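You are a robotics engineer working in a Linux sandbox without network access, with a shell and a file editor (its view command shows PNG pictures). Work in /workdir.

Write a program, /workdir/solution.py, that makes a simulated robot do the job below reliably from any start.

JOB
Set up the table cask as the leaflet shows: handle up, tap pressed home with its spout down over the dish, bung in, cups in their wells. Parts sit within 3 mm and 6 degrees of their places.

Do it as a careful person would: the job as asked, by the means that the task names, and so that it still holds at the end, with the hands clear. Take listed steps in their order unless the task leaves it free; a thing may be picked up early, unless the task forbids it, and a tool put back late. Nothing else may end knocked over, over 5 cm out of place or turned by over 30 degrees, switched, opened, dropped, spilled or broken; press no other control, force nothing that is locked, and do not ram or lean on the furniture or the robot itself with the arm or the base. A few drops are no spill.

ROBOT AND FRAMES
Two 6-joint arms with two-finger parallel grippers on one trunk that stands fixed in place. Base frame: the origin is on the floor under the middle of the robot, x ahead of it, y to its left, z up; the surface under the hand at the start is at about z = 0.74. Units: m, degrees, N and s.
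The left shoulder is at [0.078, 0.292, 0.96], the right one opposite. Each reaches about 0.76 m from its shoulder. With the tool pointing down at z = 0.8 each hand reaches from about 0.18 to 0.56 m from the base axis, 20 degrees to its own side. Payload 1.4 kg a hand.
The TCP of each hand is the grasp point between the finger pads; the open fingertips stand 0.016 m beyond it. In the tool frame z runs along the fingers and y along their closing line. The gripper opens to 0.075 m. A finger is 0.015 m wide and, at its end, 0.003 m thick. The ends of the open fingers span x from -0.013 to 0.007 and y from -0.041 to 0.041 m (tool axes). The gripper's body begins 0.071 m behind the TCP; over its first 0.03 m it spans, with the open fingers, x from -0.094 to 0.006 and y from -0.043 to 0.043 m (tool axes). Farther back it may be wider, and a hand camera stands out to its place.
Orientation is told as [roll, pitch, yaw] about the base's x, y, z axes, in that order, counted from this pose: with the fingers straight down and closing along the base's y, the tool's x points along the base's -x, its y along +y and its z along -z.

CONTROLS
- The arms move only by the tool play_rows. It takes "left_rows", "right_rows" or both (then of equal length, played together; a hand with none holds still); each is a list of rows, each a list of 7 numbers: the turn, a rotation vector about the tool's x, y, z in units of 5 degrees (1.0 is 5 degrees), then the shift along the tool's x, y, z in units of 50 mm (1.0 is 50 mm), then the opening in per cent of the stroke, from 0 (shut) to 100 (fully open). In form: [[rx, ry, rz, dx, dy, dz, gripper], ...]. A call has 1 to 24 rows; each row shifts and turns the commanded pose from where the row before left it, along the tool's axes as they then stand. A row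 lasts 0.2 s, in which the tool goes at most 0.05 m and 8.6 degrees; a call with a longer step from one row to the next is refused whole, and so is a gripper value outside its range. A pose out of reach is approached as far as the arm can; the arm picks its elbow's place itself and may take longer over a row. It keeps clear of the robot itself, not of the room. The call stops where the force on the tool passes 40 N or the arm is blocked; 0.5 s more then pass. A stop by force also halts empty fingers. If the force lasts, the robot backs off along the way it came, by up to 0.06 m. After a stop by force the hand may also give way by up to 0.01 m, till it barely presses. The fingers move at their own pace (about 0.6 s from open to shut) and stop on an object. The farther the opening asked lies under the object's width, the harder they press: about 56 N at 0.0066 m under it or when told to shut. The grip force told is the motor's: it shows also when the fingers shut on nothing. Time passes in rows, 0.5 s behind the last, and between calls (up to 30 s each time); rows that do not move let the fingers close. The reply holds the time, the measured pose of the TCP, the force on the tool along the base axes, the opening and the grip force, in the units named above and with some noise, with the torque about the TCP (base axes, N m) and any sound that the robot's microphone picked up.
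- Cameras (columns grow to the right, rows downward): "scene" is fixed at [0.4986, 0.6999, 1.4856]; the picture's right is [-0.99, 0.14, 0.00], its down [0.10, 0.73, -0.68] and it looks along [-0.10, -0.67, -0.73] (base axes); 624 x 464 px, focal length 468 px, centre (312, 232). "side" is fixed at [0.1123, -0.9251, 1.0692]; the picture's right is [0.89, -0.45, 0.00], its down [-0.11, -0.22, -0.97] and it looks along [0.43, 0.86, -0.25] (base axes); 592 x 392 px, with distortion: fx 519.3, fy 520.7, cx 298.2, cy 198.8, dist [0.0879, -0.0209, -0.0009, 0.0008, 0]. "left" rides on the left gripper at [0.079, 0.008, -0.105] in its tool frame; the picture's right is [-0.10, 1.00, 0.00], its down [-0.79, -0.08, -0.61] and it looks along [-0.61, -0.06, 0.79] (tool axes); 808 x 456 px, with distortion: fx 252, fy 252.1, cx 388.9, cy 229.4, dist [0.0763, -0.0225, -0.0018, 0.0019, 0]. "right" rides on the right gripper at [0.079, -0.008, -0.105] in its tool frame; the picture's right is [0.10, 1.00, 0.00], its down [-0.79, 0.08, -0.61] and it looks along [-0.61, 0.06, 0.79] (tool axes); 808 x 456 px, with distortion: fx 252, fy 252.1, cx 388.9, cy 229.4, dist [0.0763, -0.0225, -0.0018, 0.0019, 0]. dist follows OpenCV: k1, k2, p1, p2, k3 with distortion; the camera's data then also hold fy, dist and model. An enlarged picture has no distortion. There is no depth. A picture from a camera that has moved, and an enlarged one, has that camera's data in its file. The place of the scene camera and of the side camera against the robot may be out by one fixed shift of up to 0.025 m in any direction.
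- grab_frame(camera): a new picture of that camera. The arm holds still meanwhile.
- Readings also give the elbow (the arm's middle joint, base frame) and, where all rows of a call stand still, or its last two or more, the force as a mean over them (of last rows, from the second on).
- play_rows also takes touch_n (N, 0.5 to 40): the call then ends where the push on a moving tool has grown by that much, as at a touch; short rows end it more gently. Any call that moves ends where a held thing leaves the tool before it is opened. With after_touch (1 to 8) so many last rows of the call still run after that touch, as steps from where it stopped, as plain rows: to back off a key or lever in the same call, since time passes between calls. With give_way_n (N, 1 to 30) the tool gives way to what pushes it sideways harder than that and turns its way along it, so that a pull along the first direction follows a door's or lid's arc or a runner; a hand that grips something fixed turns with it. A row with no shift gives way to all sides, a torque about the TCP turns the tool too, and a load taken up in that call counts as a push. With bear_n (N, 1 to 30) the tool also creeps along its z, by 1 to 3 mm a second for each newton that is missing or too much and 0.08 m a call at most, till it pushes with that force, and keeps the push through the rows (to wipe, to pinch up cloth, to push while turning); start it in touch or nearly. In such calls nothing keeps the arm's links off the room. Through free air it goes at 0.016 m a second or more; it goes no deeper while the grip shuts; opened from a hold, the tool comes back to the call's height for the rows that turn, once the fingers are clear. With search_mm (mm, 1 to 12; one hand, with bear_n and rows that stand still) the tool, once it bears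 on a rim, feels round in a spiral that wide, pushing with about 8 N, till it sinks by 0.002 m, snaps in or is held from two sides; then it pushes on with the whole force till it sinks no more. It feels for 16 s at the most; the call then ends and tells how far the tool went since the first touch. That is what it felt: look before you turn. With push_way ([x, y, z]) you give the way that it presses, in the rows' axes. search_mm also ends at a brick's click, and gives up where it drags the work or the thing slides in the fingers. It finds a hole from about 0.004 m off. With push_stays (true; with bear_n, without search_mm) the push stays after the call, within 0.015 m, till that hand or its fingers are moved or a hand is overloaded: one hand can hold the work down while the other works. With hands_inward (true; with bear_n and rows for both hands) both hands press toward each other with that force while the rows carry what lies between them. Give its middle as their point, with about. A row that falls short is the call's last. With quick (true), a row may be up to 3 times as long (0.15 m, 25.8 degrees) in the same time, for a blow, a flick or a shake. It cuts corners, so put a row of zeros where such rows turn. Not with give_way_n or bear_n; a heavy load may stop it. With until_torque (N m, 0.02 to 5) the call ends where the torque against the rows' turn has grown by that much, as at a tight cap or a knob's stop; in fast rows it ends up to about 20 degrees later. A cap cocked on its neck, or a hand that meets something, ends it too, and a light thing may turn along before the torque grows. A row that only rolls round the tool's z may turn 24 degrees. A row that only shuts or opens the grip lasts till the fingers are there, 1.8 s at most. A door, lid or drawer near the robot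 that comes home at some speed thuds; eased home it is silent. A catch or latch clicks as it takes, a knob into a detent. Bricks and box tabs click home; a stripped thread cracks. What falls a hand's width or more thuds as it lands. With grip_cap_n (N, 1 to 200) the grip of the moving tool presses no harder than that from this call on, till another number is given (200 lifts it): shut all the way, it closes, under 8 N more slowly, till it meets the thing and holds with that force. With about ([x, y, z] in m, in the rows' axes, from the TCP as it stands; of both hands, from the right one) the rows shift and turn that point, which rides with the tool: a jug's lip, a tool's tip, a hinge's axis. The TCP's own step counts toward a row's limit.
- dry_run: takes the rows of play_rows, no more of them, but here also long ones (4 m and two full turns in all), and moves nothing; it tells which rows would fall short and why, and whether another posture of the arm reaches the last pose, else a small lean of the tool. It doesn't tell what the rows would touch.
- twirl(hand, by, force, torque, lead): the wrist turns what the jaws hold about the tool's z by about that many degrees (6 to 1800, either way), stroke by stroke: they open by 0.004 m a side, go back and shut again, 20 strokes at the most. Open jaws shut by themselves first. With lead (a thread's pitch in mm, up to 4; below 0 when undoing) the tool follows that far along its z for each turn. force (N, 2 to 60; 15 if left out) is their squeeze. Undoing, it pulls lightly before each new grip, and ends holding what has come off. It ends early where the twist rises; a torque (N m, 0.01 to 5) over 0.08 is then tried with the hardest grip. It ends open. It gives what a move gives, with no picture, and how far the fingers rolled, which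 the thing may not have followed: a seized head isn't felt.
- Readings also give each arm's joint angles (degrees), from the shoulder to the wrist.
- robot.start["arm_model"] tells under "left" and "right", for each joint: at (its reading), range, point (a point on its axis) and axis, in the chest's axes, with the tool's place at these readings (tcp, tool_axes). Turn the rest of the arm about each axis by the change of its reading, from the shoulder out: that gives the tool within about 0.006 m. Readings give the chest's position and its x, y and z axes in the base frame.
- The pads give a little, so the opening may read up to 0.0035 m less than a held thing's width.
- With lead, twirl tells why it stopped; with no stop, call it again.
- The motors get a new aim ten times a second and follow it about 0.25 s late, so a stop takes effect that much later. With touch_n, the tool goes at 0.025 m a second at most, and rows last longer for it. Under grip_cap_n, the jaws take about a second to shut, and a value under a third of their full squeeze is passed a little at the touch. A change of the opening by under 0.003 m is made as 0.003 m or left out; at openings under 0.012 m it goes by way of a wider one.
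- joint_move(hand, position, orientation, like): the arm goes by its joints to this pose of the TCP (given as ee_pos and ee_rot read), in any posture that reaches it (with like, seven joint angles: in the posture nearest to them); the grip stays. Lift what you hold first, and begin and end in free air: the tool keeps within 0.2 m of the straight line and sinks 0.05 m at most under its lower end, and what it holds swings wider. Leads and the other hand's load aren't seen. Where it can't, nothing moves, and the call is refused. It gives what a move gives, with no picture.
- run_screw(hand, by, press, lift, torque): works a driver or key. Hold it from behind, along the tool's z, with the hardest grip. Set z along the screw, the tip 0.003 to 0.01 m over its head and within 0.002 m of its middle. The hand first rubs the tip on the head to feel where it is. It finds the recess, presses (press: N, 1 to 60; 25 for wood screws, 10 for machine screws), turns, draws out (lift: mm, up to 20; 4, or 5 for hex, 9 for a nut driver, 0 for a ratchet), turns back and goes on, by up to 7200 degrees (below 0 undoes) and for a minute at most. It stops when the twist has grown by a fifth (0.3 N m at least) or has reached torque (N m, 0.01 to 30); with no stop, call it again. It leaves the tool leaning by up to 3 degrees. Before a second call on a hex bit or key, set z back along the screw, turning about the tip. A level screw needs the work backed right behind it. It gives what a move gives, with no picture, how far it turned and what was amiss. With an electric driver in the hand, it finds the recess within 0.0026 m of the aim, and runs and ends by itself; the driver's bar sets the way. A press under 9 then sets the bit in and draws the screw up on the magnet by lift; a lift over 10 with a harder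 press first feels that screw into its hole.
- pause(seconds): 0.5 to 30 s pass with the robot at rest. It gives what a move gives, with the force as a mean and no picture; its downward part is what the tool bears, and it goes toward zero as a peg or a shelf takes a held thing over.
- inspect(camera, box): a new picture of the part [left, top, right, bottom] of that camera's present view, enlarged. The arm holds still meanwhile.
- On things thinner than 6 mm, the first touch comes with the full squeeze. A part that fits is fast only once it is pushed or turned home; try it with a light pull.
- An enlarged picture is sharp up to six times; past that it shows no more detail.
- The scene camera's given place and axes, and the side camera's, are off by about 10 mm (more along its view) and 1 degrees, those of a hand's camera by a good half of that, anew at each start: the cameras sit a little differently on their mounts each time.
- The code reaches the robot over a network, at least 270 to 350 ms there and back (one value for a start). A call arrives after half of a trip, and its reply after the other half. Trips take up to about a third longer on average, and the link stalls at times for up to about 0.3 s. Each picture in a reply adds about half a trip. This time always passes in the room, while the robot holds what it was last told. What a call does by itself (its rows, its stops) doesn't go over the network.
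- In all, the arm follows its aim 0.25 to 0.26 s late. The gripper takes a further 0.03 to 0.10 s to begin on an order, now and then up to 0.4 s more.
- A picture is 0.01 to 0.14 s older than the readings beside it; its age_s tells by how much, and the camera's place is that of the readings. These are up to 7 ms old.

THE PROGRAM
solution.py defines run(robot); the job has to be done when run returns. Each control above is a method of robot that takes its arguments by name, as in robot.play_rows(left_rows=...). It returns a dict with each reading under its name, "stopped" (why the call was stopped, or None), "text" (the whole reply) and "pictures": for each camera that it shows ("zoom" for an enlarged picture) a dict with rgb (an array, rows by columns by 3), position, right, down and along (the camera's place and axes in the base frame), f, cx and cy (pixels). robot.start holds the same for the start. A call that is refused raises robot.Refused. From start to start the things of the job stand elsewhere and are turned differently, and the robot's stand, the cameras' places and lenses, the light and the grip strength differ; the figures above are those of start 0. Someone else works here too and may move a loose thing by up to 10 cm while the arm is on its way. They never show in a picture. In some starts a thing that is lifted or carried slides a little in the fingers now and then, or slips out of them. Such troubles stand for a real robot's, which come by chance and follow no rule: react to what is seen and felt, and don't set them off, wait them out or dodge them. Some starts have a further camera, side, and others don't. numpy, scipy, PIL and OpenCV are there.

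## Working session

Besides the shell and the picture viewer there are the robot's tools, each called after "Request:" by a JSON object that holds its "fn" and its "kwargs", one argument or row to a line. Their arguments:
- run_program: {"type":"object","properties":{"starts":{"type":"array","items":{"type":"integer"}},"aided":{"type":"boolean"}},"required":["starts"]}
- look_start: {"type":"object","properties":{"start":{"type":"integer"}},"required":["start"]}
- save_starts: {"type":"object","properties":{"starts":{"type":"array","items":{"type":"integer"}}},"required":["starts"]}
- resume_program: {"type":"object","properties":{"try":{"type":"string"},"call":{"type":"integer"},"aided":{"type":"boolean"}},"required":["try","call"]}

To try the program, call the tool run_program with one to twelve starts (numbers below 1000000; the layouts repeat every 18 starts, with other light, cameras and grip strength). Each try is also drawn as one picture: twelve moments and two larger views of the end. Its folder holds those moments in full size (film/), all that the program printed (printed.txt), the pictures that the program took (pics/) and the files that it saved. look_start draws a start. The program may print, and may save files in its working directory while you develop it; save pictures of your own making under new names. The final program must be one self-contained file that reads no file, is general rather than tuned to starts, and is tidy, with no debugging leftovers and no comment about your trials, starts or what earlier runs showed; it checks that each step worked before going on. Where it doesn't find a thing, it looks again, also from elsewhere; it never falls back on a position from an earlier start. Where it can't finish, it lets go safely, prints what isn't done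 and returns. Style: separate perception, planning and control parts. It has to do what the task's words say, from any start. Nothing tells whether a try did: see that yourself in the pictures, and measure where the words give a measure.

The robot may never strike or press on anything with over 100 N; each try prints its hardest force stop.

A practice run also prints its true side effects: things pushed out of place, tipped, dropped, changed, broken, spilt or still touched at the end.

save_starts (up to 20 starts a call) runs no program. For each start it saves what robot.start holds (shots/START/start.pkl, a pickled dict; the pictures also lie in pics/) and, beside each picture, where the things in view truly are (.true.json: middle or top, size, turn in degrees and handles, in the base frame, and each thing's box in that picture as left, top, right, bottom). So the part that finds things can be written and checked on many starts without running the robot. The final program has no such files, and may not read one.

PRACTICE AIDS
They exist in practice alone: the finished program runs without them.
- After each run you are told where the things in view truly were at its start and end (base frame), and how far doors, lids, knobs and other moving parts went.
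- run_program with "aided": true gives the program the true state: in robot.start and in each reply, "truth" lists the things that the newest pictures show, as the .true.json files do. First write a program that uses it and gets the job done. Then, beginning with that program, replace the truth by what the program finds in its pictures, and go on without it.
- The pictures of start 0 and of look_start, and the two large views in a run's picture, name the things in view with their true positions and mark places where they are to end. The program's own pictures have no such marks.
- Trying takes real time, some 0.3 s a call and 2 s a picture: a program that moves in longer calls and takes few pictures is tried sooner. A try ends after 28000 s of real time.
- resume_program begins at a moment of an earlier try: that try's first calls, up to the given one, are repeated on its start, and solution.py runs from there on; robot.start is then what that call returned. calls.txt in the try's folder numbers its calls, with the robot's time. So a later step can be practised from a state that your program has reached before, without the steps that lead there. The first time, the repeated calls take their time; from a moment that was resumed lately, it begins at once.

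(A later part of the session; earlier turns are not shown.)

```bash
cd /workdir; cat src/80_job.py; cat dev/dbg.py
```

```text
# ======================================================================================
# The job
# ======================================================================================

LOOKOUTS = [(0.5, 0.25), (0.5, -0.25), (0.62, 0.45), (0.62, -0.45), (0.3, 0.3), (0.3, -0.3), (0.68, 0.1),
            (0.68, -0.1), (0.35, 0.05), (0.45, 0.55), (0.45, -0.55)]
TRIES = 12


class Job:
    def __init__(self, robot):
        self.robot = robot
        self.world = World(robot.start)
        self.eyes = Eyes(robot, self.world)
        self.finder = Finder(self.world, self.eyes)
        self.planner = Planner(self.world)
        self.towing = Towing(self.world, self.planner)
        self.hands = Hands(robot, self.world, self.eyes, self.planner)
        self.seats = []
        self.homes = {}

    def missing(self):
        return [thing for thing in self.world.things if not thing.known]

    def look_out(self, x, y):
        """Points the nearer free hand at a spot of the table. Gives its camera, or None."""
        point = np.array([x, y, TABLE_Z])
        for limb in sorted(self.world.limbs, key=lambda limb: norm(limb.root[:3, 3] - point)):
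            q = None if limb.held else self.planner.viewpoint(limb, point)
            if q is not None:
                self.hands.arms[limb].jaws(STROKE)
                self.hands.travel(limb, q)
                return self.world.hand_cameras[limb]
        return None

    def search(self, spots=()):
        """Looks for all that is missing: from where the cameras are, then from over spots of the table."""
        self.finder.hints = list(spots)
        self.finder.scan(self.world.cameras)
        lookouts = iter(LOOKOUTS)
        for count in range(len(LOOKOUTS)):
            if not self.missing():
                break
            spot = self.finder.hints.pop(0) if self.finder.hints and count % 3 != 2 else next(lookouts)
            camera = self.look_out(*spot)
            if camera:
                self.finder.scan([camera])
                self.hands.park(camera.limb)
            if count == 1 and self.missing():
                self.finder.scan(self.world.fixed_cameras)
        for base in map(self.world.one, (PLINTH, RACK)):
            if base.known:
                self.homes.setdefault(base, base.T)

    def survey(self):
        for limb, arm in self.hands.arms.items():
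            self.eyes.find_mount(limb)
            arm.take_over()
        self.search()

    def find_again(self, thing):
        """Searches for a lost thing; one that is still in the jaws is first set down with care."""
        limb = thing.limb
        if limb and self.hands.arms[limb].holds():
            if self.eyes.track(thing, self.eyes.shots(thing, rim=40 * MM), GREAT_UPSETS):
                return
            move = self.planner.move_aside(thing)
            if move:
                self.hands.put_down(thing, move, by_sight=False)
        spot = thing.middle[:2]
        thing.set_on(None)
        for lost in [thing, *self.world.riders(thing)]:
            lost.known = False
        self.homes.pop(thing, None)
        self.search([spot])
        for seat in self.seats:
            if seat.holds(thing, 3):
                thing.set_on(seat.base)

    def recover(self, trouble):
        """Gets both hands into free air, and what is known back in step with the room."""
        strayed = [trouble.thing] if isinstance(trouble, Strayed) else []
        for limb, arm in self.hands.arms.items():
            if arm.exit is not None:
                arm.relax()
                if not limb.held:
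                    arm.jaws(limb.opening + 2 * JAW_ROOM)
                arm.withdraw(LIFT)
            if limb.held and limb.held not in strayed:
                arm.rest(1)
                if not arm.holds() or limb.held in self.eyes.look(limb.held):
                    strayed.append(limb.held)
        for thing in strayed:
            self.find_again(thing)

    def attempt(self, step, *arguments):
        """Runs a step and tells whether it went through; if not, makes ready for another try."""
        trouble = None
        for _ in range(4):
            try:
                self.recover(trouble) if trouble else step(*arguments)
                return trouble is None
            except (Trouble, self.robot.Refused) as error:
                trouble = error
        return False

    def filler(self, seat):
        return next((thing for thing in self.world.all(seat.kind) if seat.holds(thing)), None)

    def make_room(self, base):
        """Slides the plinth or the rack a little if its work is out of easy reach."""
        tasks = (self.towing.rack_tasks() if base.kind is RACK else
                 self.towing.plinth_tasks(self.seats, [seat for seat in self.seats if not self.filler(seat)]))
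        tow = self.towing.plan(base, self.homes[base], tasks)
        if tow:
            self.empty_hands()
            self.hands.tow(base, *tow)

    def empty_hands(self, but=None):
        for limb in self.world.limbs:
            if limb.held and limb.held is not but:
                move = self.planner.move_aside(limb.held)
                if move is None:
                    raise Trouble(f'no room for the {limb.held.kind.name}')
                self.hands.put_down(limb.held, move)

    def fetch(self, thing):
        """Moves a thing to a handier part of the table."""
        if not thing.limb:
            move = self.planner.move_aside(thing)
            if move is None:
                return
            self.hands.pick(thing, move)
        self.empty_hands()

    def clear_the_way(self):
        """Fetches what the assembled parts would put out of reach."""
        for _ in range(5):
            things = self.planner.shut_in(self.seats)
            if not things:
                break
            self.attempt(self.fetch, things[0]) or self.attempt(self.empty_hands)

    def choose(self, seat):
        """The thing for a seat: one in a hand or half in the seat, else the handiest spare one."""
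        spare = [thing for thing in self.world.all(seat.kind)
                 if thing.known and not any(other.holds(thing, 4) for other in self.seats if other is not seat)]
        return min(spare, default=None, key=lambda thing: (
            not thing.limb, not seat.holds(thing, 8),
            thing.T[0, 3] if seat.kind is SADDLE else norm(thing.middle - seat.T[:3, 3])))

    def fill(self, seat):
        thing, move = self.choose(seat), None
        if thing is None:
            self.search()
            raise Trouble(f'no {seat.kind.name} in sight')
        self.empty_hands(but=thing)
        for _ in range(8):
            move = self.planner.next_move(thing, seat, move)
            if move is None:
                self.make_room(thing.base if thing.base is self.world.one(RACK) else self.world.one(PLINTH))
                raise Trouble(f'no way to bring the {thing.kind.name}')
            if thing.limb is not move.limb:
                self.hands.pick(thing, move)
            elif move.via:
                self.hands.put_down(thing, move)
            else:
                return (Tapping if seat.kind is TAP else Seating)(self.hands, thing, seat, move).run()

    def review(self):
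        """Measures every seated thing once more, with both hands looking down on the plinth."""
        x, y = self.world.one(PLINTH).middle[:2]
        for limb in self.world.limbs:
            self.hands.park(limb)
        self.look_out(x, y)
        for thing in self.world.riders(self.world.one(PLINTH)):
            self.hands.see(thing)

    def assemble(self):
        tries = dict.fromkeys(self.seats, 0)
        for _ in range(3):
            while True:
                seat = next((seat for seat in self.seats if not self.filler(seat) and tries[seat] < TRIES
                             and all(map(self.filler, seat.needs))), None)
                if seat is None:
                    break
                tries[seat] += 1
                self.attempt(self.fill, seat)
            self.attempt(self.empty_hands)
            if self.attempt(self.review) and all(self.filler(seat) or tries[seat] >= TRIES for seat in self.seats):
                break

    def run(self):
        self.attempt(self.survey) or self.attempt(self.search)
        plinth, rack = self.world.one(PLINTH), self.world.one(RACK)
        if not plinth.known:
            return print('Not done: the plinth is nowhere to be seen.')
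        self.seats = leaflet_steps(self.world)
        for base in (plinth, rack):
            if base.known:
                self.attempt(self.make_room, base) or self.attempt(self.make_room, base)
        self.clear_the_way()
        self.assemble()
        for limb in self.world.limbs:
            self.attempt(self.hands.park, limb)
        undone = [seat.kind.name for seat in self.seats if not self.filler(seat)]
        print('Not in place: ' + ', '.join(undone) if undone else 'The cask is set up.')


def run(robot):
    Job(robot).run()
import time, traceback
from PIL import Image
np.set_printoptions(precision=3,suppress=True,linewidth=170)
NAMES={'cask plinth':PLINTH,'cask saddle':SADDLE,'table cask':CASK,'wooden bung':BUNG,'drip dish':DISH,'tasting cup':CUP,'brass tap':TAP,'tap block':BLOCK,'saddle rack':RACK}
class D: job=None; n=0; t=0; calls=0; log=None; reply=None; t0=time.time(); rocks=0
def log(*a):
    if D.log is None: D.log=open('log.txt','w')
    print(f'{D.calls:4d} {D.t:6.0f}',*a,file=D.log,flush=True)
def say(*a): log(*a); print(D.calls,*a)
def tw(A,B): return (pose_twist(inverse(A)@B)/np.repeat([MM,DEG],3)).round(1)
def wrap(cls,name):
    old=getattr(cls,name)
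    def deco(f): setattr(cls,name,lambda s,*a,**k:f(lambda:old(s,*a,**k),s,*a,**k))
    return deco
def save(camera,picture,tag=''):
    w=D.job.world; im=np.ascontiguousarray(picture.rgb.copy()); scr=w.screens(camera); C=inverse(camera.T)
    for th in w.known():
        o=Outline(th.kind.mesh,C@th.T,picture,scr(th),300)
        if len(o)==0: continue
        off,st=edge_peaks(picture,o,3); good=(st*np.exp(-0.5*off**2)).max(1)>0.15
        for u,g in zip(o.pixels,good): cv2.circle(im,tuple(np.round(u*16).astype(int)),12,(0,255,0) if g else (255,0,255),-1,cv2.LINE_AA,4)
    Image.fromarray(im).save(f'v{D.calls:04d}{tag}_{camera.name}.jpg',quality=85)
class Proxy:
    def __init__(s,r): s.r=r; s.start=r.start; s.Refused=r.Refused
    def __getattr__(s,k):
        def f(**kw):
            r=getattr(s.r,k)(**kw); D.calls+=1; D.t=r.get('t',D.t)
            if k!='inspect': D.reply=r
            if r.get('stopped'): say('STOPPED',r['stopped'])
            for l in r['text'].split('\n'):
                if 'sound' in l.lower() or 'heard' in l.lower(): log('SOUND',l[:100])
            return r
        return f
@wrap(Eyes,'track')
def _(old,s,thing,shots,upsets):
    T=thing.T; m=old(); main=len(upsets)>2
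    if main and (m is None or m<0.8 or far_apart(T,thing.T,4*MM,6*DEG)) or m==0: log('    track',thing.kind.name,'main' if main else 'mark',m and round(m,2),[c.name for c,_ in shots],tw(T,thing.T))
    if main and m is not None and m<0.7:
        for c,p in shots: save(c,p)
    return m
@wrap(Finder,'identify')
def _(old,s,things,camera,middle):
    th=old(); log('  identify',camera.name,things[-1].kind.name,middle[:2],'->',th and (th.kind.name,th.middle,round(yaw_of(th.T)/DEG),th.T[2,:3].round(1))); return th
@wrap(Job,'survey')
def _(old,s):
    old(); out=''
    for t in s.robot.start.get('truth',[]):
        if t['name'] in NAMES:
            d=[norm((x.middle-t['centre'])[:2]) for x in s.world.all(NAMES[t['name']]) if x.known]
            if not d or min(d)>0.008: out+=f" {t['name']} {d and round(min(d)*1e3)}"
    say('survey missing',[t.kind.name for t in s.missing()],'off:',out)
    for c in s.world.cameras: save(c,s.eyes.zoom(c),'s')
@wrap(Job,'recover')
def _(old,s,trouble): say('TROUBLE',trouble,'@',[f.name for f in traceback.extract_tb(trouble.__traceback__) if f.name not in('_','<lambda>')][-3:]); return old()
@wrap(Job,'fill')
def _(old,s,seat):
    log('FILL',seat.kind.name,seat.T[:3,3]); old()
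    th=min(s.world.all(seat.kind),key=lambda t:seat.errors(t)[0]); e=seat.errors(th); log('  =>',f'{e[0]/MM:.1f} mm {e[1]/DEG:.1f} deg',tw(seat.T,th.T))
    if not seat.holds(th): say('off',seat.kind.name,tw(seat.T,th.T))
@wrap(Planner,'next_move')
def _(old,s,thing,seat,before=None):
    t=time.time(); m=old()
    log('  plan',m and (m.limb.name,''.join('A' if x.giver else 'T' for x in m.via),round(m.cost,1),round(m.width/MM),(m.grasp[:3,3]/MM).round(),m.grasp[:3,2].round(1)),f'{time.time()-t:.0f}s'); return m
@wrap(Hands,'pick')
def _(old,s,thing,move): old(); log('  picked',round(move.limb.opening/MM,1),tw(move.grasp,inverse(thing.place.value)))
@wrap(Hands,'tow')
def _(old,s,base,handle,move):
    T=base.T; g=move.goal@inverse(handle.T)@T; log('TOW',base.kind.name,tw(T,g),move.limb.name,move.width); old(); say('towed',base.kind.name,tw(T,g)[[0,1,5]],'got',tw(T,base.T)[[0,1,5]])
@wrap(Arm,'rock')
def _(old,s,*a): D.rocks+=1; return old()
@wrap(Arm,'line_up')
def _(old,s,tool,point,way,gap,tol,tries=10):
    n=D.rocks; m=old()
    if tries: D.last=f'    line_up J{s.lead_joint(point,way)+1} {D.rocks-n} rocks {m/MM:.2f}'
    else: log(D.last,f'seen {m/MM:.2f}')
    return m
@wrap(Seating,'look_after_push')
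def _(old,s):
    old(); w=s.hands.world; pl=w.one(PLINTH); x=''
    if s.seat.kind is TAP: x=f" cask {tw(pl.T@CASK_SEAT,s.seat.base.T)} sad {[round(float(np.arcsin((inverse(pl.T)@t.T)[1,2])/DEG),1) for t in w.all(SADDLE)]} Fh {D.reply[s.helper.limb.name+'_contact_force']}"
    log('    pushed',tw(s.seat.base.T@s.place,s.thing.T),'F',D.reply[s.limb.name+'_contact_force'],x)
def run(robot):
    D.job=j=Job(Proxy(robot))
    try: j.run()
    finally:
        say('errors',' '.join(f"{s.kind.name[:3]} {min(s.errors(t) for t in j.world.all(s.kind))[0]/MM:.1f}/{min(s.errors(t) for t in j.world.all(s.kind))[1]/DEG:.1f}" for s in j.seats),f't {D.t:.0f} real {time.time()-D.t0:.0f}')
```

```bash
cd /workdir; cat src/70_arm.py src/74_hands.py
```

```text
# ======================================================================================
# Control: moving a soft arm along true joint angles
# ======================================================================================

FRICTION = np.array([0.35, 0.5, 0.7, 0.8, 0.55, 0.55]) * DEG
FRICTION_PER_LOAD = np.array([0, 0.08, 0, 0, 0, 0]) * DEG
ROCKING = np.array([0.95, 2.4, -1.9, 1.7, 1.3, 1.2]) * DEG
SCATTER = np.array([0.1, 0.17, 0.2, 0.13, 0.06, 0.08]) * DEG
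EXTRA_DELAY = np.array([0, 0, 0, 0.1, 0.1, 0.1])
ROW_TIME = 0.2
FAST, BRISK, SLOW, GENTLE = 0.16, 0.08, 0.04, 0.03
EVERY_JOINT = np.ones(6, bool)
NO_FORCE = np.zeros(3)


class Trouble(Exception):
    """Something did not go as planned; the step can be tried again."""


class Blocked(Trouble):
    """The arm has stopped against something."""


class Strayed(Trouble):
    def __init__(self, thing):
        super().__init__(f'the {thing.kind.name} is not where it was')
        self.thing = thing


class Arm:
    """Commands for one arm.

    droop is how far its joints would hang off their aims without friction. exit is the way back to
    free air while the hand is at work among things. gripped is the opening at which the jaws
    took hold. snapped tells that a part was heard to go home.
    """

    def __init__(self, robot, world, limb):
        self.robot, self.world, self.limb = robot, world, limb
        self.droop = np.array([0, 0.2, 0.15, 0, 0, 0]) * DEG
        self.friction = FRICTION.copy()
        self.grip = 100.0
        self.gripped = 0.0
        self.exit = None
        self.snapped = False

    def note(self, reply):
        for limb in self.world.limbs:
            limb.note(reply)
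        self.snapped |= 'snap' in reply['text']

    def told_tool(self, aims):
        return self.limb.root @ link_frames(aims)[..., 6, :, :]

    def take_over(self):
        """Gives the arm its present place as an absolute aim, from which the rows then count."""
        self.limb.aim = self.limb.reading
        tool = self.told_tool(self.limb.aim)
        angles = Rotation.from_matrix(tool[:3, :3] * [-1, 1, -1]).as_euler('xyz', degrees=True)
        self.note(self.robot.joint_move(hand=self.limb.name, position=tool[:3, 3].tolist(),
                                        orientation=angles.tolist()))

    def rows(self, aims):
        """The rows that lead from the present aim through these."""
        tools = self.told_tool(np.r_[[self.limb.aim], aims])
        moves = pose_twist(inverse(tools[:-1]) @ tools[1:])
        return np.c_[moves[:, 3:] / (5 * DEG), moves[:, :3] / (50 * MM), np.full(len(moves), self.grip)]

    def play(self, aims, partner=None, partner_aims=None, **options):
        """Leads the motors through these aims, a row each. Raises Trouble if the arm is stopped.

        The other arm, if given as partner, goes through aims of its own in the same rows.
        """
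        arms = [self, partner] if partner else [self]
        paths = np.clip([aims, partner_aims] if partner else [aims], JOINT_LOW - 2 * DEG, JOINT_HIGH + 2 * DEG)
        steps = [np.array([arm.limb.aim for arm in arms])]
        for step in np.swapaxes(paths, 0, 1):
            for count in itertools.count(2):
                parts = np.linspace(steps[-1], step, count)
                moves = pose_twist(inverse(self.told_tool(parts[:-1])) @ self.told_tool(parts[1:]))
                if norm(moves[..., :3]).max() < 48 * MM and norm(moves[..., 3:]).max() < 8.3 * DEG:
                    break
            steps += list(parts[1:])
        for first in range(1, len(steps), 24):
            part = dict(zip(arms, np.swapaxes(steps[first:first + 24], 0, 1)))
            rows = {arm.limb.name + '_rows': arm.rows(part[arm]).tolist() for arm in arms}
            reply = self.robot.play_rows(**rows, **options)
            for arm in arms:
                arm.limb.aim = arm.limb.read(reply) if reply['stopped'] else part[arm][-1]
            self.note(reply)
            if reply['stopped']:
                raise (Blocked if 'blocked' in reply['stopped'] else Trouble)(reply['stopped'])

    def rest(self, seconds=0.6):
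        self.note(self.robot.pause(seconds=seconds))

    def jaws(self, opening, force=200):
        self.grip = float(np.clip(100 * opening / STROKE, 0, 100))
        self.play([self.limb.aim] * 3, grip_cap_n=force)

    def holds(self):
        """Whether the jaws still have what they took."""
        return self.limb.opening > max(0.35 * self.gripped, 0.6 * MM)

    def aims(self, q, ways=0, force=NO_FORCE, point=np.zeros(3)):
        """Aims that bring the joints to the true angles q, each moving the way given by ways.

        With force, the point of the hand (in the tool's frame) also presses with it.
        """
        limb = self.limb
        frames = link_frames(q)

        def torques_of(force, point):
            return joint_torques(frames, frames[..., 6, :3, :3] @ point + frames[..., 6, :3, 3], force)

        weight = own_weight(frames)
        load = np.zeros(6)
        if limb.held:
            load = torques_of(limb.held.kind.mass * GRAVITY, apply(limb.held.place.value, limb.held.kind.middle))
        lead = (ways * (self.friction + FRICTION_PER_LOAD * abs(weight + load)) - self.droop
                + (torques_of(force, point) - load) / STIFFNESS)
        return q - limb.error(weight - STIFFNESS * lead) + lead

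    def follow(self, path, speed=FAST, force=NO_FORCE):
        """Goes from where the arm is through the true joint angles of path, pushing with force."""
        path = np.r_[[self.limb.q], path]
        lengths = np.maximum(joint_distance(path[1:], path[:-1]),
                             norm(np.diff(path[:, 3:], axis=0)) * 0.27)
        total = np.r_[0, np.cumsum(lengths)]
        if total[-1] < 0.2 * MM:
            return
        count = 1 + int(total[-1] / (speed * ROW_TIME))
        paces = np.r_[0.5, np.ones(count), 0.6, 0.3] if speed > SLOW else np.ones(count)
        marks = np.r_[0, np.cumsum(paces)] / paces.sum() * total[-1]
        q = np.stack([np.interp(marks, total, column) for column in path.T], -1)
        steps = np.diff(q, axis=0)
        ways, way = [], np.zeros(6)
        for step in steps:
            way = np.clip(way + step / (0.12 * DEG), -1, 1)
            ways.append(way)
        ahead = np.r_[steps[1:], np.zeros((1, 6))] * EXTRA_DELAY / ROW_TIME
        aims = self.aims(q[1:], np.array(ways), force) + ahead
        self.play(np.r_[aims, aims[-1:], aims[-1:]])
        if abs(self.limb.aim - self.limb.reading).max() > 15 * DEG:
            self.take_over()
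            raise Trouble('the arm did not follow')
        if speed == SLOW:
            beyond = np.clip(self.limb.q - q[-1], -0.6 * DEG, 0.6 * DEG) * (abs(q[-1] - q[0]) > 1.2 * DEG)
            self.droop += 0.25 * beyond
            self.friction -= 0.25 * beyond * way

    def angles_for(self, tools, point=np.zeros(3)):
        q = self.limb.reach(tools, point)
        if np.any(self.limb.margin(q) < -1 * DEG):
            raise Trouble('out of reach')
        return q

    def glide(self, tool, speed=SLOW, force=NO_FORCE):
        """Goes the straight way to a pose of the tool."""
        start = self.limb.T
        move = pose_twist(inverse(start) @ tool)
        shares = np.linspace(0, 1, 3 + int(norm(move[:3]) / (10 * MM)))[1:, None]
        self.follow(self.angles_for(start @ pose(turn(shares * move[3:]), shares * move[:3])), speed, force)

    def withdraw(self, distance):
        """Goes back along exit, as far as the arm can."""
        way, self.exit = self.exit, None
        for share in (1, 0.7, 0.4):
            tool = shift(way * distance * share) @ self.limb.T
            if self.limb.margin(self.limb.reach(tool)) > 0:
                return self.glide(tool)

    def relax(self):
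        """Stays in place with no push left in the motors."""
        self.play([self.aims(self.limb.q)] * 2)

    def rock(self, q, joints=EVERY_JOINT):
        """Rocks some joints about q with a dying swing, which friction can't stop far from q."""
        limb = self.limb
        middle = self.aims(np.where(joints, q, limb.q))
        swing = np.repeat(np.r_[np.linspace(1, 0.37, 10) * (-1) ** np.arange(10), 0], 2)
        self.play(middle + swing[:, None] * ROCKING * joints)
        self.droop += 0.5 * np.clip(limb.q - q, -0.6 * DEG, 0.6 * DEG) * joints

    def levers(self, point):
        """How a point of the hand and the hand's turn change with each joint."""
        frames = self.limb.frames()
        return jacobian(frames, apply(frames[6], point))

    def settle(self, tool, tolerance):
        """Rocks those joints into place that keep the tool from this pose."""
        for _ in range(3):
            q = self.angles_for(tool)
            if norm(tool[:3, 3] - self.limb.T[:3, 3]) > tolerance:
                off = abs(q - self.limb.q) * norm(self.levers(np.zeros(3))[:3].T)
                self.rock(q, off > min(0.4 * tolerance, 0.9 * off.max()))

    def lead_joint(self, point, way):
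        """The joint that, turning alone, takes a point of the hand most nearly along way."""
        levers = self.levers(point)[:3].T
        return int(np.argmax(abs(unit(levers) @ way) * (norm(levers) > 0.1) - [0, 0, 0, 0.1, 0.1, 1]))

    def line_up(self, tool, point, way, gap, tolerance, tries=10):
        """Stands gap short of a pose, so that one joint alone can take a point of the hand there.

        Gives how far the point would miss its place.
        """
        limb = self.limb
        tool = limb.frames(self.angles_for(tool, point))[6]
        lead = self.lead_joint(point, way)
        others = np.arange(6) != lead
        for attempt in range(tries + 1):
            J = self.levers(point)
            drive = J[:, lead] / (J[:3, lead] @ way)
            miss = np.r_[apply(tool, point) - apply(limb.T, point),
                         turn_vector(tool[:3, :3] @ limb.T[:3, :3].T)]
            ahead = miss[:3] @ way
            miss -= drive * ahead
            J = J - np.outer(drive, way @ J[:3])
            placed = 0.6 * gap < ahead < 2 * gap and norm(miss[3:]) < 1.3 * DEG
            if placed and norm(miss[:3]) < tolerance or attempt == tries:
                return norm(miss[:3])
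            if not placed or norm(miss[:3]) > 5 * MM:
                q = self.angles_for(tool)
                q[lead] -= gap / (self.levers(point)[:3, lead] @ way)
                self.rock(q, others if 0.6 * gap < ahead < 2 * gap else EVERY_JOINT)
                continue
            options = []
            for count in (1, 2, 3):
                for joints in map(list, itertools.combinations(np.flatnonzero(others), count)):
                    scale = np.r_[np.ones(3), np.full(3, tolerance / (1.5 * DEG))]
                    A, b = J[:, joints] * scale[:, None], miss * scale
                    step = np.linalg.lstsq(A, b, rcond=None)[0]
                    options.append((np.sum((A @ step - b) ** 2) + np.sum((A * SCATTER[joints]) ** 2), joints, step))
            _, joints, step = min(options, key=lambda option: option[0])
            q = limb.q
            q[joints] += step
            self.rock(q, np.isin(np.arange(6), joints))

    def advance(self, point, way, distance):
        """Takes a point of the hand along way by turning one joint, while friction holds the rest."""
        limb = self.limb
        lead = self.lead_joint(point, way)
        step = np.eye(6)[lead] * distance / (self.levers(point)[:3, lead] @ way)
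        shares = np.r_[np.linspace(0, 1, 3 + int(distance / (5 * MM))), 1, 1]
        goal = limb.q + step
        self.play(self.aims(limb.q + shares[:, None] * step, np.sign(step)))
        for _ in range(3):
            if (goal - limb.q)[lead] / step[lead] * distance > 2 * MM:
                self.play([limb.aim + np.sign(step) * 0.3 * DEG] * 2)

    def press(self, tool, point, force, shake=0.6):
        """Goes to a pose while a point of the hand presses with a force; shaking overcomes friction."""
        start, q = self.limb.q, self.angles_for(tool, point)
        shares = np.minimum(np.arange(1, 21) / 10, 1)[:, None]
        swing = np.resize([1, 1, -1, -1], (2, 21))[:, :20]
        swing = np.stack([np.roll(swing[0], k) for k in (1, 0, 0, 0, 1, 1)], 1)
        aims = self.aims(start + shares * (q - start), 0, shares * force, point)
        with contextlib.suppress(Blocked):
            self.play(np.r_[aims + shake * swing * ROCKING, aims[-1:]])


# ======================================================================================
# Control: taking, carrying, seating and leaving things
# ======================================================================================

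GRIP_FORCES = {CUP: 30, DISH: 30}
TOW_FORCES = {PLINTH: (200, 4), RACK: (12, 1)}  # grip and pull
STAND_OFF = 9 * MM


class Hands:
    def __init__(self, robot, world, eyes, planner):
        self.world, self.eyes, self.planner = world, eyes, planner
        self.arms = {limb: Arm(robot, world, limb) for limb in world.limbs}

    def travel(self, limb, q):
        load = [apply(inverse(limb.T) @ thing.T, thing.kind.points) for thing in self.world.riders(limb)]
        path = route(Space(self.world, limb), limb.q, q, limb.opening,
                     np.concatenate(load) if load else None, self.planner.rng)
        if path is None:
            raise Trouble('no way there')
        self.arms[limb].follow(path[1:])

    def park(self, limb):
        q = self.planner.park(limb)
        if joint_distance(limb.q, q) > 30 * MM:
            self.travel(limb, q)

    def see(self, thing, **options):
        """Measures a thing. Raises Strayed if it, or a large one near it, is not at its place."""
        for other in self.eyes.look(thing, **options):
            if other in self.eyes.look(other):
                raise Strayed(other)

    def grasp(self, thing, move, force=200):
        """Shuts the jaws on a thing."""
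        limb = move.limb
        arm = self.arms[limb]

        def tool(back):
            return shift(move.take_way * back) @ thing.T @ move.grasp

        arm.jaws(move.opening)
        self.travel(limb, arm.angles_for(tool(BACK_OFF)))
        if thing.base is None:
            thing.loosen(1, 3)
        self.see(thing)
        if not thing.limb and far_apart(move.start, thing.T, 20 * MM, 12 * DEG):
            raise Trouble(f'the {thing.kind.name} has moved')
        arm.exit = move.take_way
        arm.glide(tool(0.4 * BACK_OFF))
        self.see(thing, cameras=[self.world.hand_cameras[limb]])
        arm.glide(tool(0))
        arm.settle(tool(0), 2 * MM)
        arm.jaws(0, force)
        arm.rest()
        if not 0.7 * move.width - 6 * MM < limb.opening < move.width + 4 * MM or limb.opening < 0.8 * MM:
            raise Trouble(f'the jaws missed the {thing.kind.name}')

    def pick(self, thing, move):
        """Takes a thing from where it is, which may be the other hand."""
        limb, giver = move.limb, thing.limb
        arm = self.arms[limb]
        if not giver:
            self.park(self.world.other(limb))
        self.grasp(thing, move, GRIP_FORCES.get(thing.kind, 200))
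        if giver:
            self.arms[giver].jaws(giver.opening + 2 * JAW_ROOM + 2 * MM)
        thing.set_on(limb)
        thing.loosen(1.5, 3)
        arm.gripped = limb.opening
        arm.exit = giver.T[:3, 2] if giver else Z
        if tips_over(thing.kind, thing.T, move.grasp):
            arm.follow(arm.angles_for(tipping(thing.T) @ limb.T), BRISK)
            arm.exit = None
        else:
            arm.withdraw(LIFT)
        if giver:
            self.park(giver)
        self.see(thing)

    def release(self, limb, way, base=None):
        """Opens the hand and draws it back; what it held now rests on base, or on the table."""
        arm, thing = self.arms[limb], limb.held
        if thing:
            thing.set_on(limb if base is None else base)
            thing.loosen(1, 2)
            thing.set_on(base)
        arm.exit = way
        arm.jaws(limb.opening + 2 * JAW_ROOM + 2 * MM)
        arm.withdraw(BACK_OFF)

    def check_grip(self, thing, move):
        self.see(thing, spot=move.goal[:3, 3])
        if far_apart(inverse(move.grasp), thing.place.value, 4 * MM, 7 * DEG):
            raise Trouble(f'the {thing.kind.name} has slid in the fingers')

    def put_down(self, thing, move, by_sight=True):
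        """Leaves a held thing on the table, or holds it out for the other hand."""
        limb = thing.limb
        arm = self.arms[limb]
        moves = shift(Z * LIFT)[None]
        if tips_over(thing.kind, move.goal, move.grasp):
            moves = tipping(move.goal)[::-1]

        def tools(moves):
            return moves @ move.goal @ inverse(thing.place.value)

        self.park(self.world.other(limb))
        self.travel(limb, arm.angles_for(tools(np.eye(4) if move.in_air else moves[0])))
        if move.in_air:
            return self.see(thing)
        if by_sight:
            self.check_grip(thing, move)
        arm.exit = Z
        arm.follow(arm.angles_for(tools(moves)), BRISK)
        arm.glide(tools(at(0, 0, -3)), GENTLE)
        arm.relax()
        self.release(limb, move.leave_way)
        if by_sight:
            self.see(thing)

    def tow(self, base, handle, move):
        """Slides a base over the table by the thing handle, which is the base itself or stands in it."""
        limb = move.limb
        arm = self.arms[limb]
        grip, pull = TOW_FORCES[base.kind]
        self.park(self.world.other(limb))
        self.grasp(handle, move, grip)
        goal = move.goal @ inverse(handle.T) @ base.T
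        held = inverse(limb.T) @ base.T
        for _ in range(3):
            tool = goal @ inverse(base.T) @ limb.T
            arm.glide(tool, GENTLE, pull * unit(tool[:3, 3] - limb.T[:3, 3]))
            arm.relax()
            T = limb.T @ held
            base.put(shift(*T[:2, 3], TABLE_Z) @ spin(Z, yaw_of(T)), (3, 3, 0.5), (0.5, 0.5, 3))
            self.see(base)
            held = inverse(limb.T) @ base.T
            if not far_apart(base.T, goal, 5 * MM, 2.5 * DEG):
                break
        self.release(limb, move.leave_way)
        base.loosen(1, 1)
        self.see(base)


class Seating:
    """Puts the thing that a hand holds into its seat."""

    def __init__(self, hands, thing, seat, move):
        self.hands, self.thing, self.seat, self.move = hands, thing, seat, move
        self.limb = thing.limb
        self.arm = hands.arms[self.limb]
        self.place = inverse(seat.base.T) @ shift(-seat.up * seat.loose) @ move.goal

    def tool(self, height):
        return shift(self.seat.up * height) @ self.seat.base.T @ self.place @ inverse(self.thing.place.value)

    @property
    def tip(self):
        return apply(self.thing.place.value, self.seat.tip)

    @property
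    def height(self):
        return self.seat.height(self.thing)

    def see(self):
        self.hands.see(self.thing, spot=apply(self.seat.T, self.seat.tip))

    def approach(self):
        self.hands.travel(self.limb, self.arm.angles_for(self.tool(LIFT)))
        self.hands.check_grip(self.thing, self.move)
        if far_apart(self.move.goal, self.seat.base.T @ self.place, 20 * MM, 8 * DEG):
            raise Trouble(f'the {self.seat.base.kind.name} has moved')
        self.arm.exit = self.seat.up

    def enter(self):
        """Lines the thing up before the mouth of its seat and leads it a little way in."""
        arm, seat = self.arm, self.seat
        arm.glide(self.tool(seat.depth + STAND_OFF))
        for _ in range(6):
            arm.line_up(self.tool(seat.depth), self.tip, -seat.up, STAND_OFF, seat.slack)
            self.hands.check_grip(self.thing, self.move)
            if arm.line_up(self.tool(seat.depth), self.tip, -seat.up, STAND_OFF, seat.slack, 0) < 1.3 * seat.slack:
                break
        arm.advance(self.tip, -seat.up, self.height - max(seat.depth - 4 * MM, 0))

    def look_after_push(self):
        self.thing.loosen(0.3, 1)
        self.seat.base.loosen(0.5, 0.4)
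        self.see()

    def push_home(self):
        """Presses ever harder while the thing goes in. Tells whether it got far enough."""
        seat, height = self.seat, np.inf
        self.arm.snapped = False
        for force in seat.forces:
            self.arm.press(self.tool(0), self.tip, -force * seat.up)
            self.arm.relax()
            self.look_after_push()
            before, height = height, self.height
            home = height < seat.loose / 2 + 0.6 * MM and not seat.tight
            stuck = height > seat.depth - 1.5 * MM or height > max(before - 0.4 * MM, seat.loose + 2.5 * MM)
            if home or stuck or self.arm.snapped:
                break
        return height < seat.loose + 1.8 * MM

    def run(self):
        self.hands.park(self.hands.world.other(self.limb))
        self.approach()
        for _ in range(4):
            self.enter()
            if self.push_home() or self.seat.tight and self.height < self.seat.depth - 4 * MM:
                self.hands.release(self.limb, self.move.leave_way, self.seat.base)
                return self.hands.see(self.thing)
        raise Trouble(f'the {self.thing.kind.name} does not go in')


class Tapping(Seating):
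    """Presses the tap home while the other hand holds the cask down in its saddles and against it."""

    PAD = np.array([0, 0, 9]) * MM
    MOST_DOWN = 26

    def __init__(self, hands, thing, seat, move):
        super().__init__(hands, thing, seat, move)
        self.helper = hands.arms[hands.world.other(self.limb)]
        self.hold = hands.planner.hold(self.helper.limb, thing)
        self.held_at = None

    def helper_aims(self, force):
        """The helper bears the push, and presses down enough that this doesn't tip the cask."""
        point = apply(self.hold.grasp, self.PAD)
        lever = (point[1] - TAP_SEAT[1, 3]) / (112 * MM - point[2])
        down = min(3 + force * lever, self.MOST_DOWN)
        return self.helper.aims(self.held_at, 0, self.seat.up * min(force, down / lever) - down * Z, self.PAD)

    def push_home(self):
        arm, seat = self.arm, self.seat
        cradle = seat.needs[0]
        swing = 0.5 * np.repeat([0, 1, -1, 1, -1, 0], 2)[:, None] * ROCKING
        arm.snapped = False
        for force in seat.forces:
            q = arm.angles_for(self.tool(max(self.height - 1 * MM, 0)), self.tip)
            with contextlib.suppress(Blocked):
                arm.play(arm.aims(q, 0, -force * seat.up, self.tip) + swing,
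                         self.helper, [self.helper_aims(force)] * len(swing))
            if arm.snapped:
                break
            self.look_after_push()
            if cradle.errors(seat.base)[0] > 12 * MM or force > 10 and self.height > seat.depth - 1.5 * MM:
                break
        arm.play(np.linspace(self.limb.aim, arm.aims(self.limb.q), 8),
                 self.helper, np.linspace(self.helper.limb.aim, self.helper_aims(0), 8))
        self.look_after_push()
        return self.height < 1.8 * MM

    def run(self):
        hands, cask = self.hands, self.seat.base
        if self.hold is None:
            raise Trouble('no way to hold the cask')
        hands.park(self.limb)
        hands.grasp(cask, self.hold)
        cask.loosen(1, 1)
        hands.see(cask)
        self.held_at = self.helper.limb.q
        self.helper.play([self.helper_aims(0)] * 2)
        self.approach()
        for _ in range(3):
            self.enter()
            if self.push_home():
                break
        else:
            raise Trouble('the tap does not go in')
        hands.release(self.limb, self.move.leave_way, cask)
        self.helper.relax()
        hands.release(self.helper.limb, self.hold.leave_way)
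        cask.loosen(1, 1)
        hands.see(cask)
        hands.see(self.thing)
```

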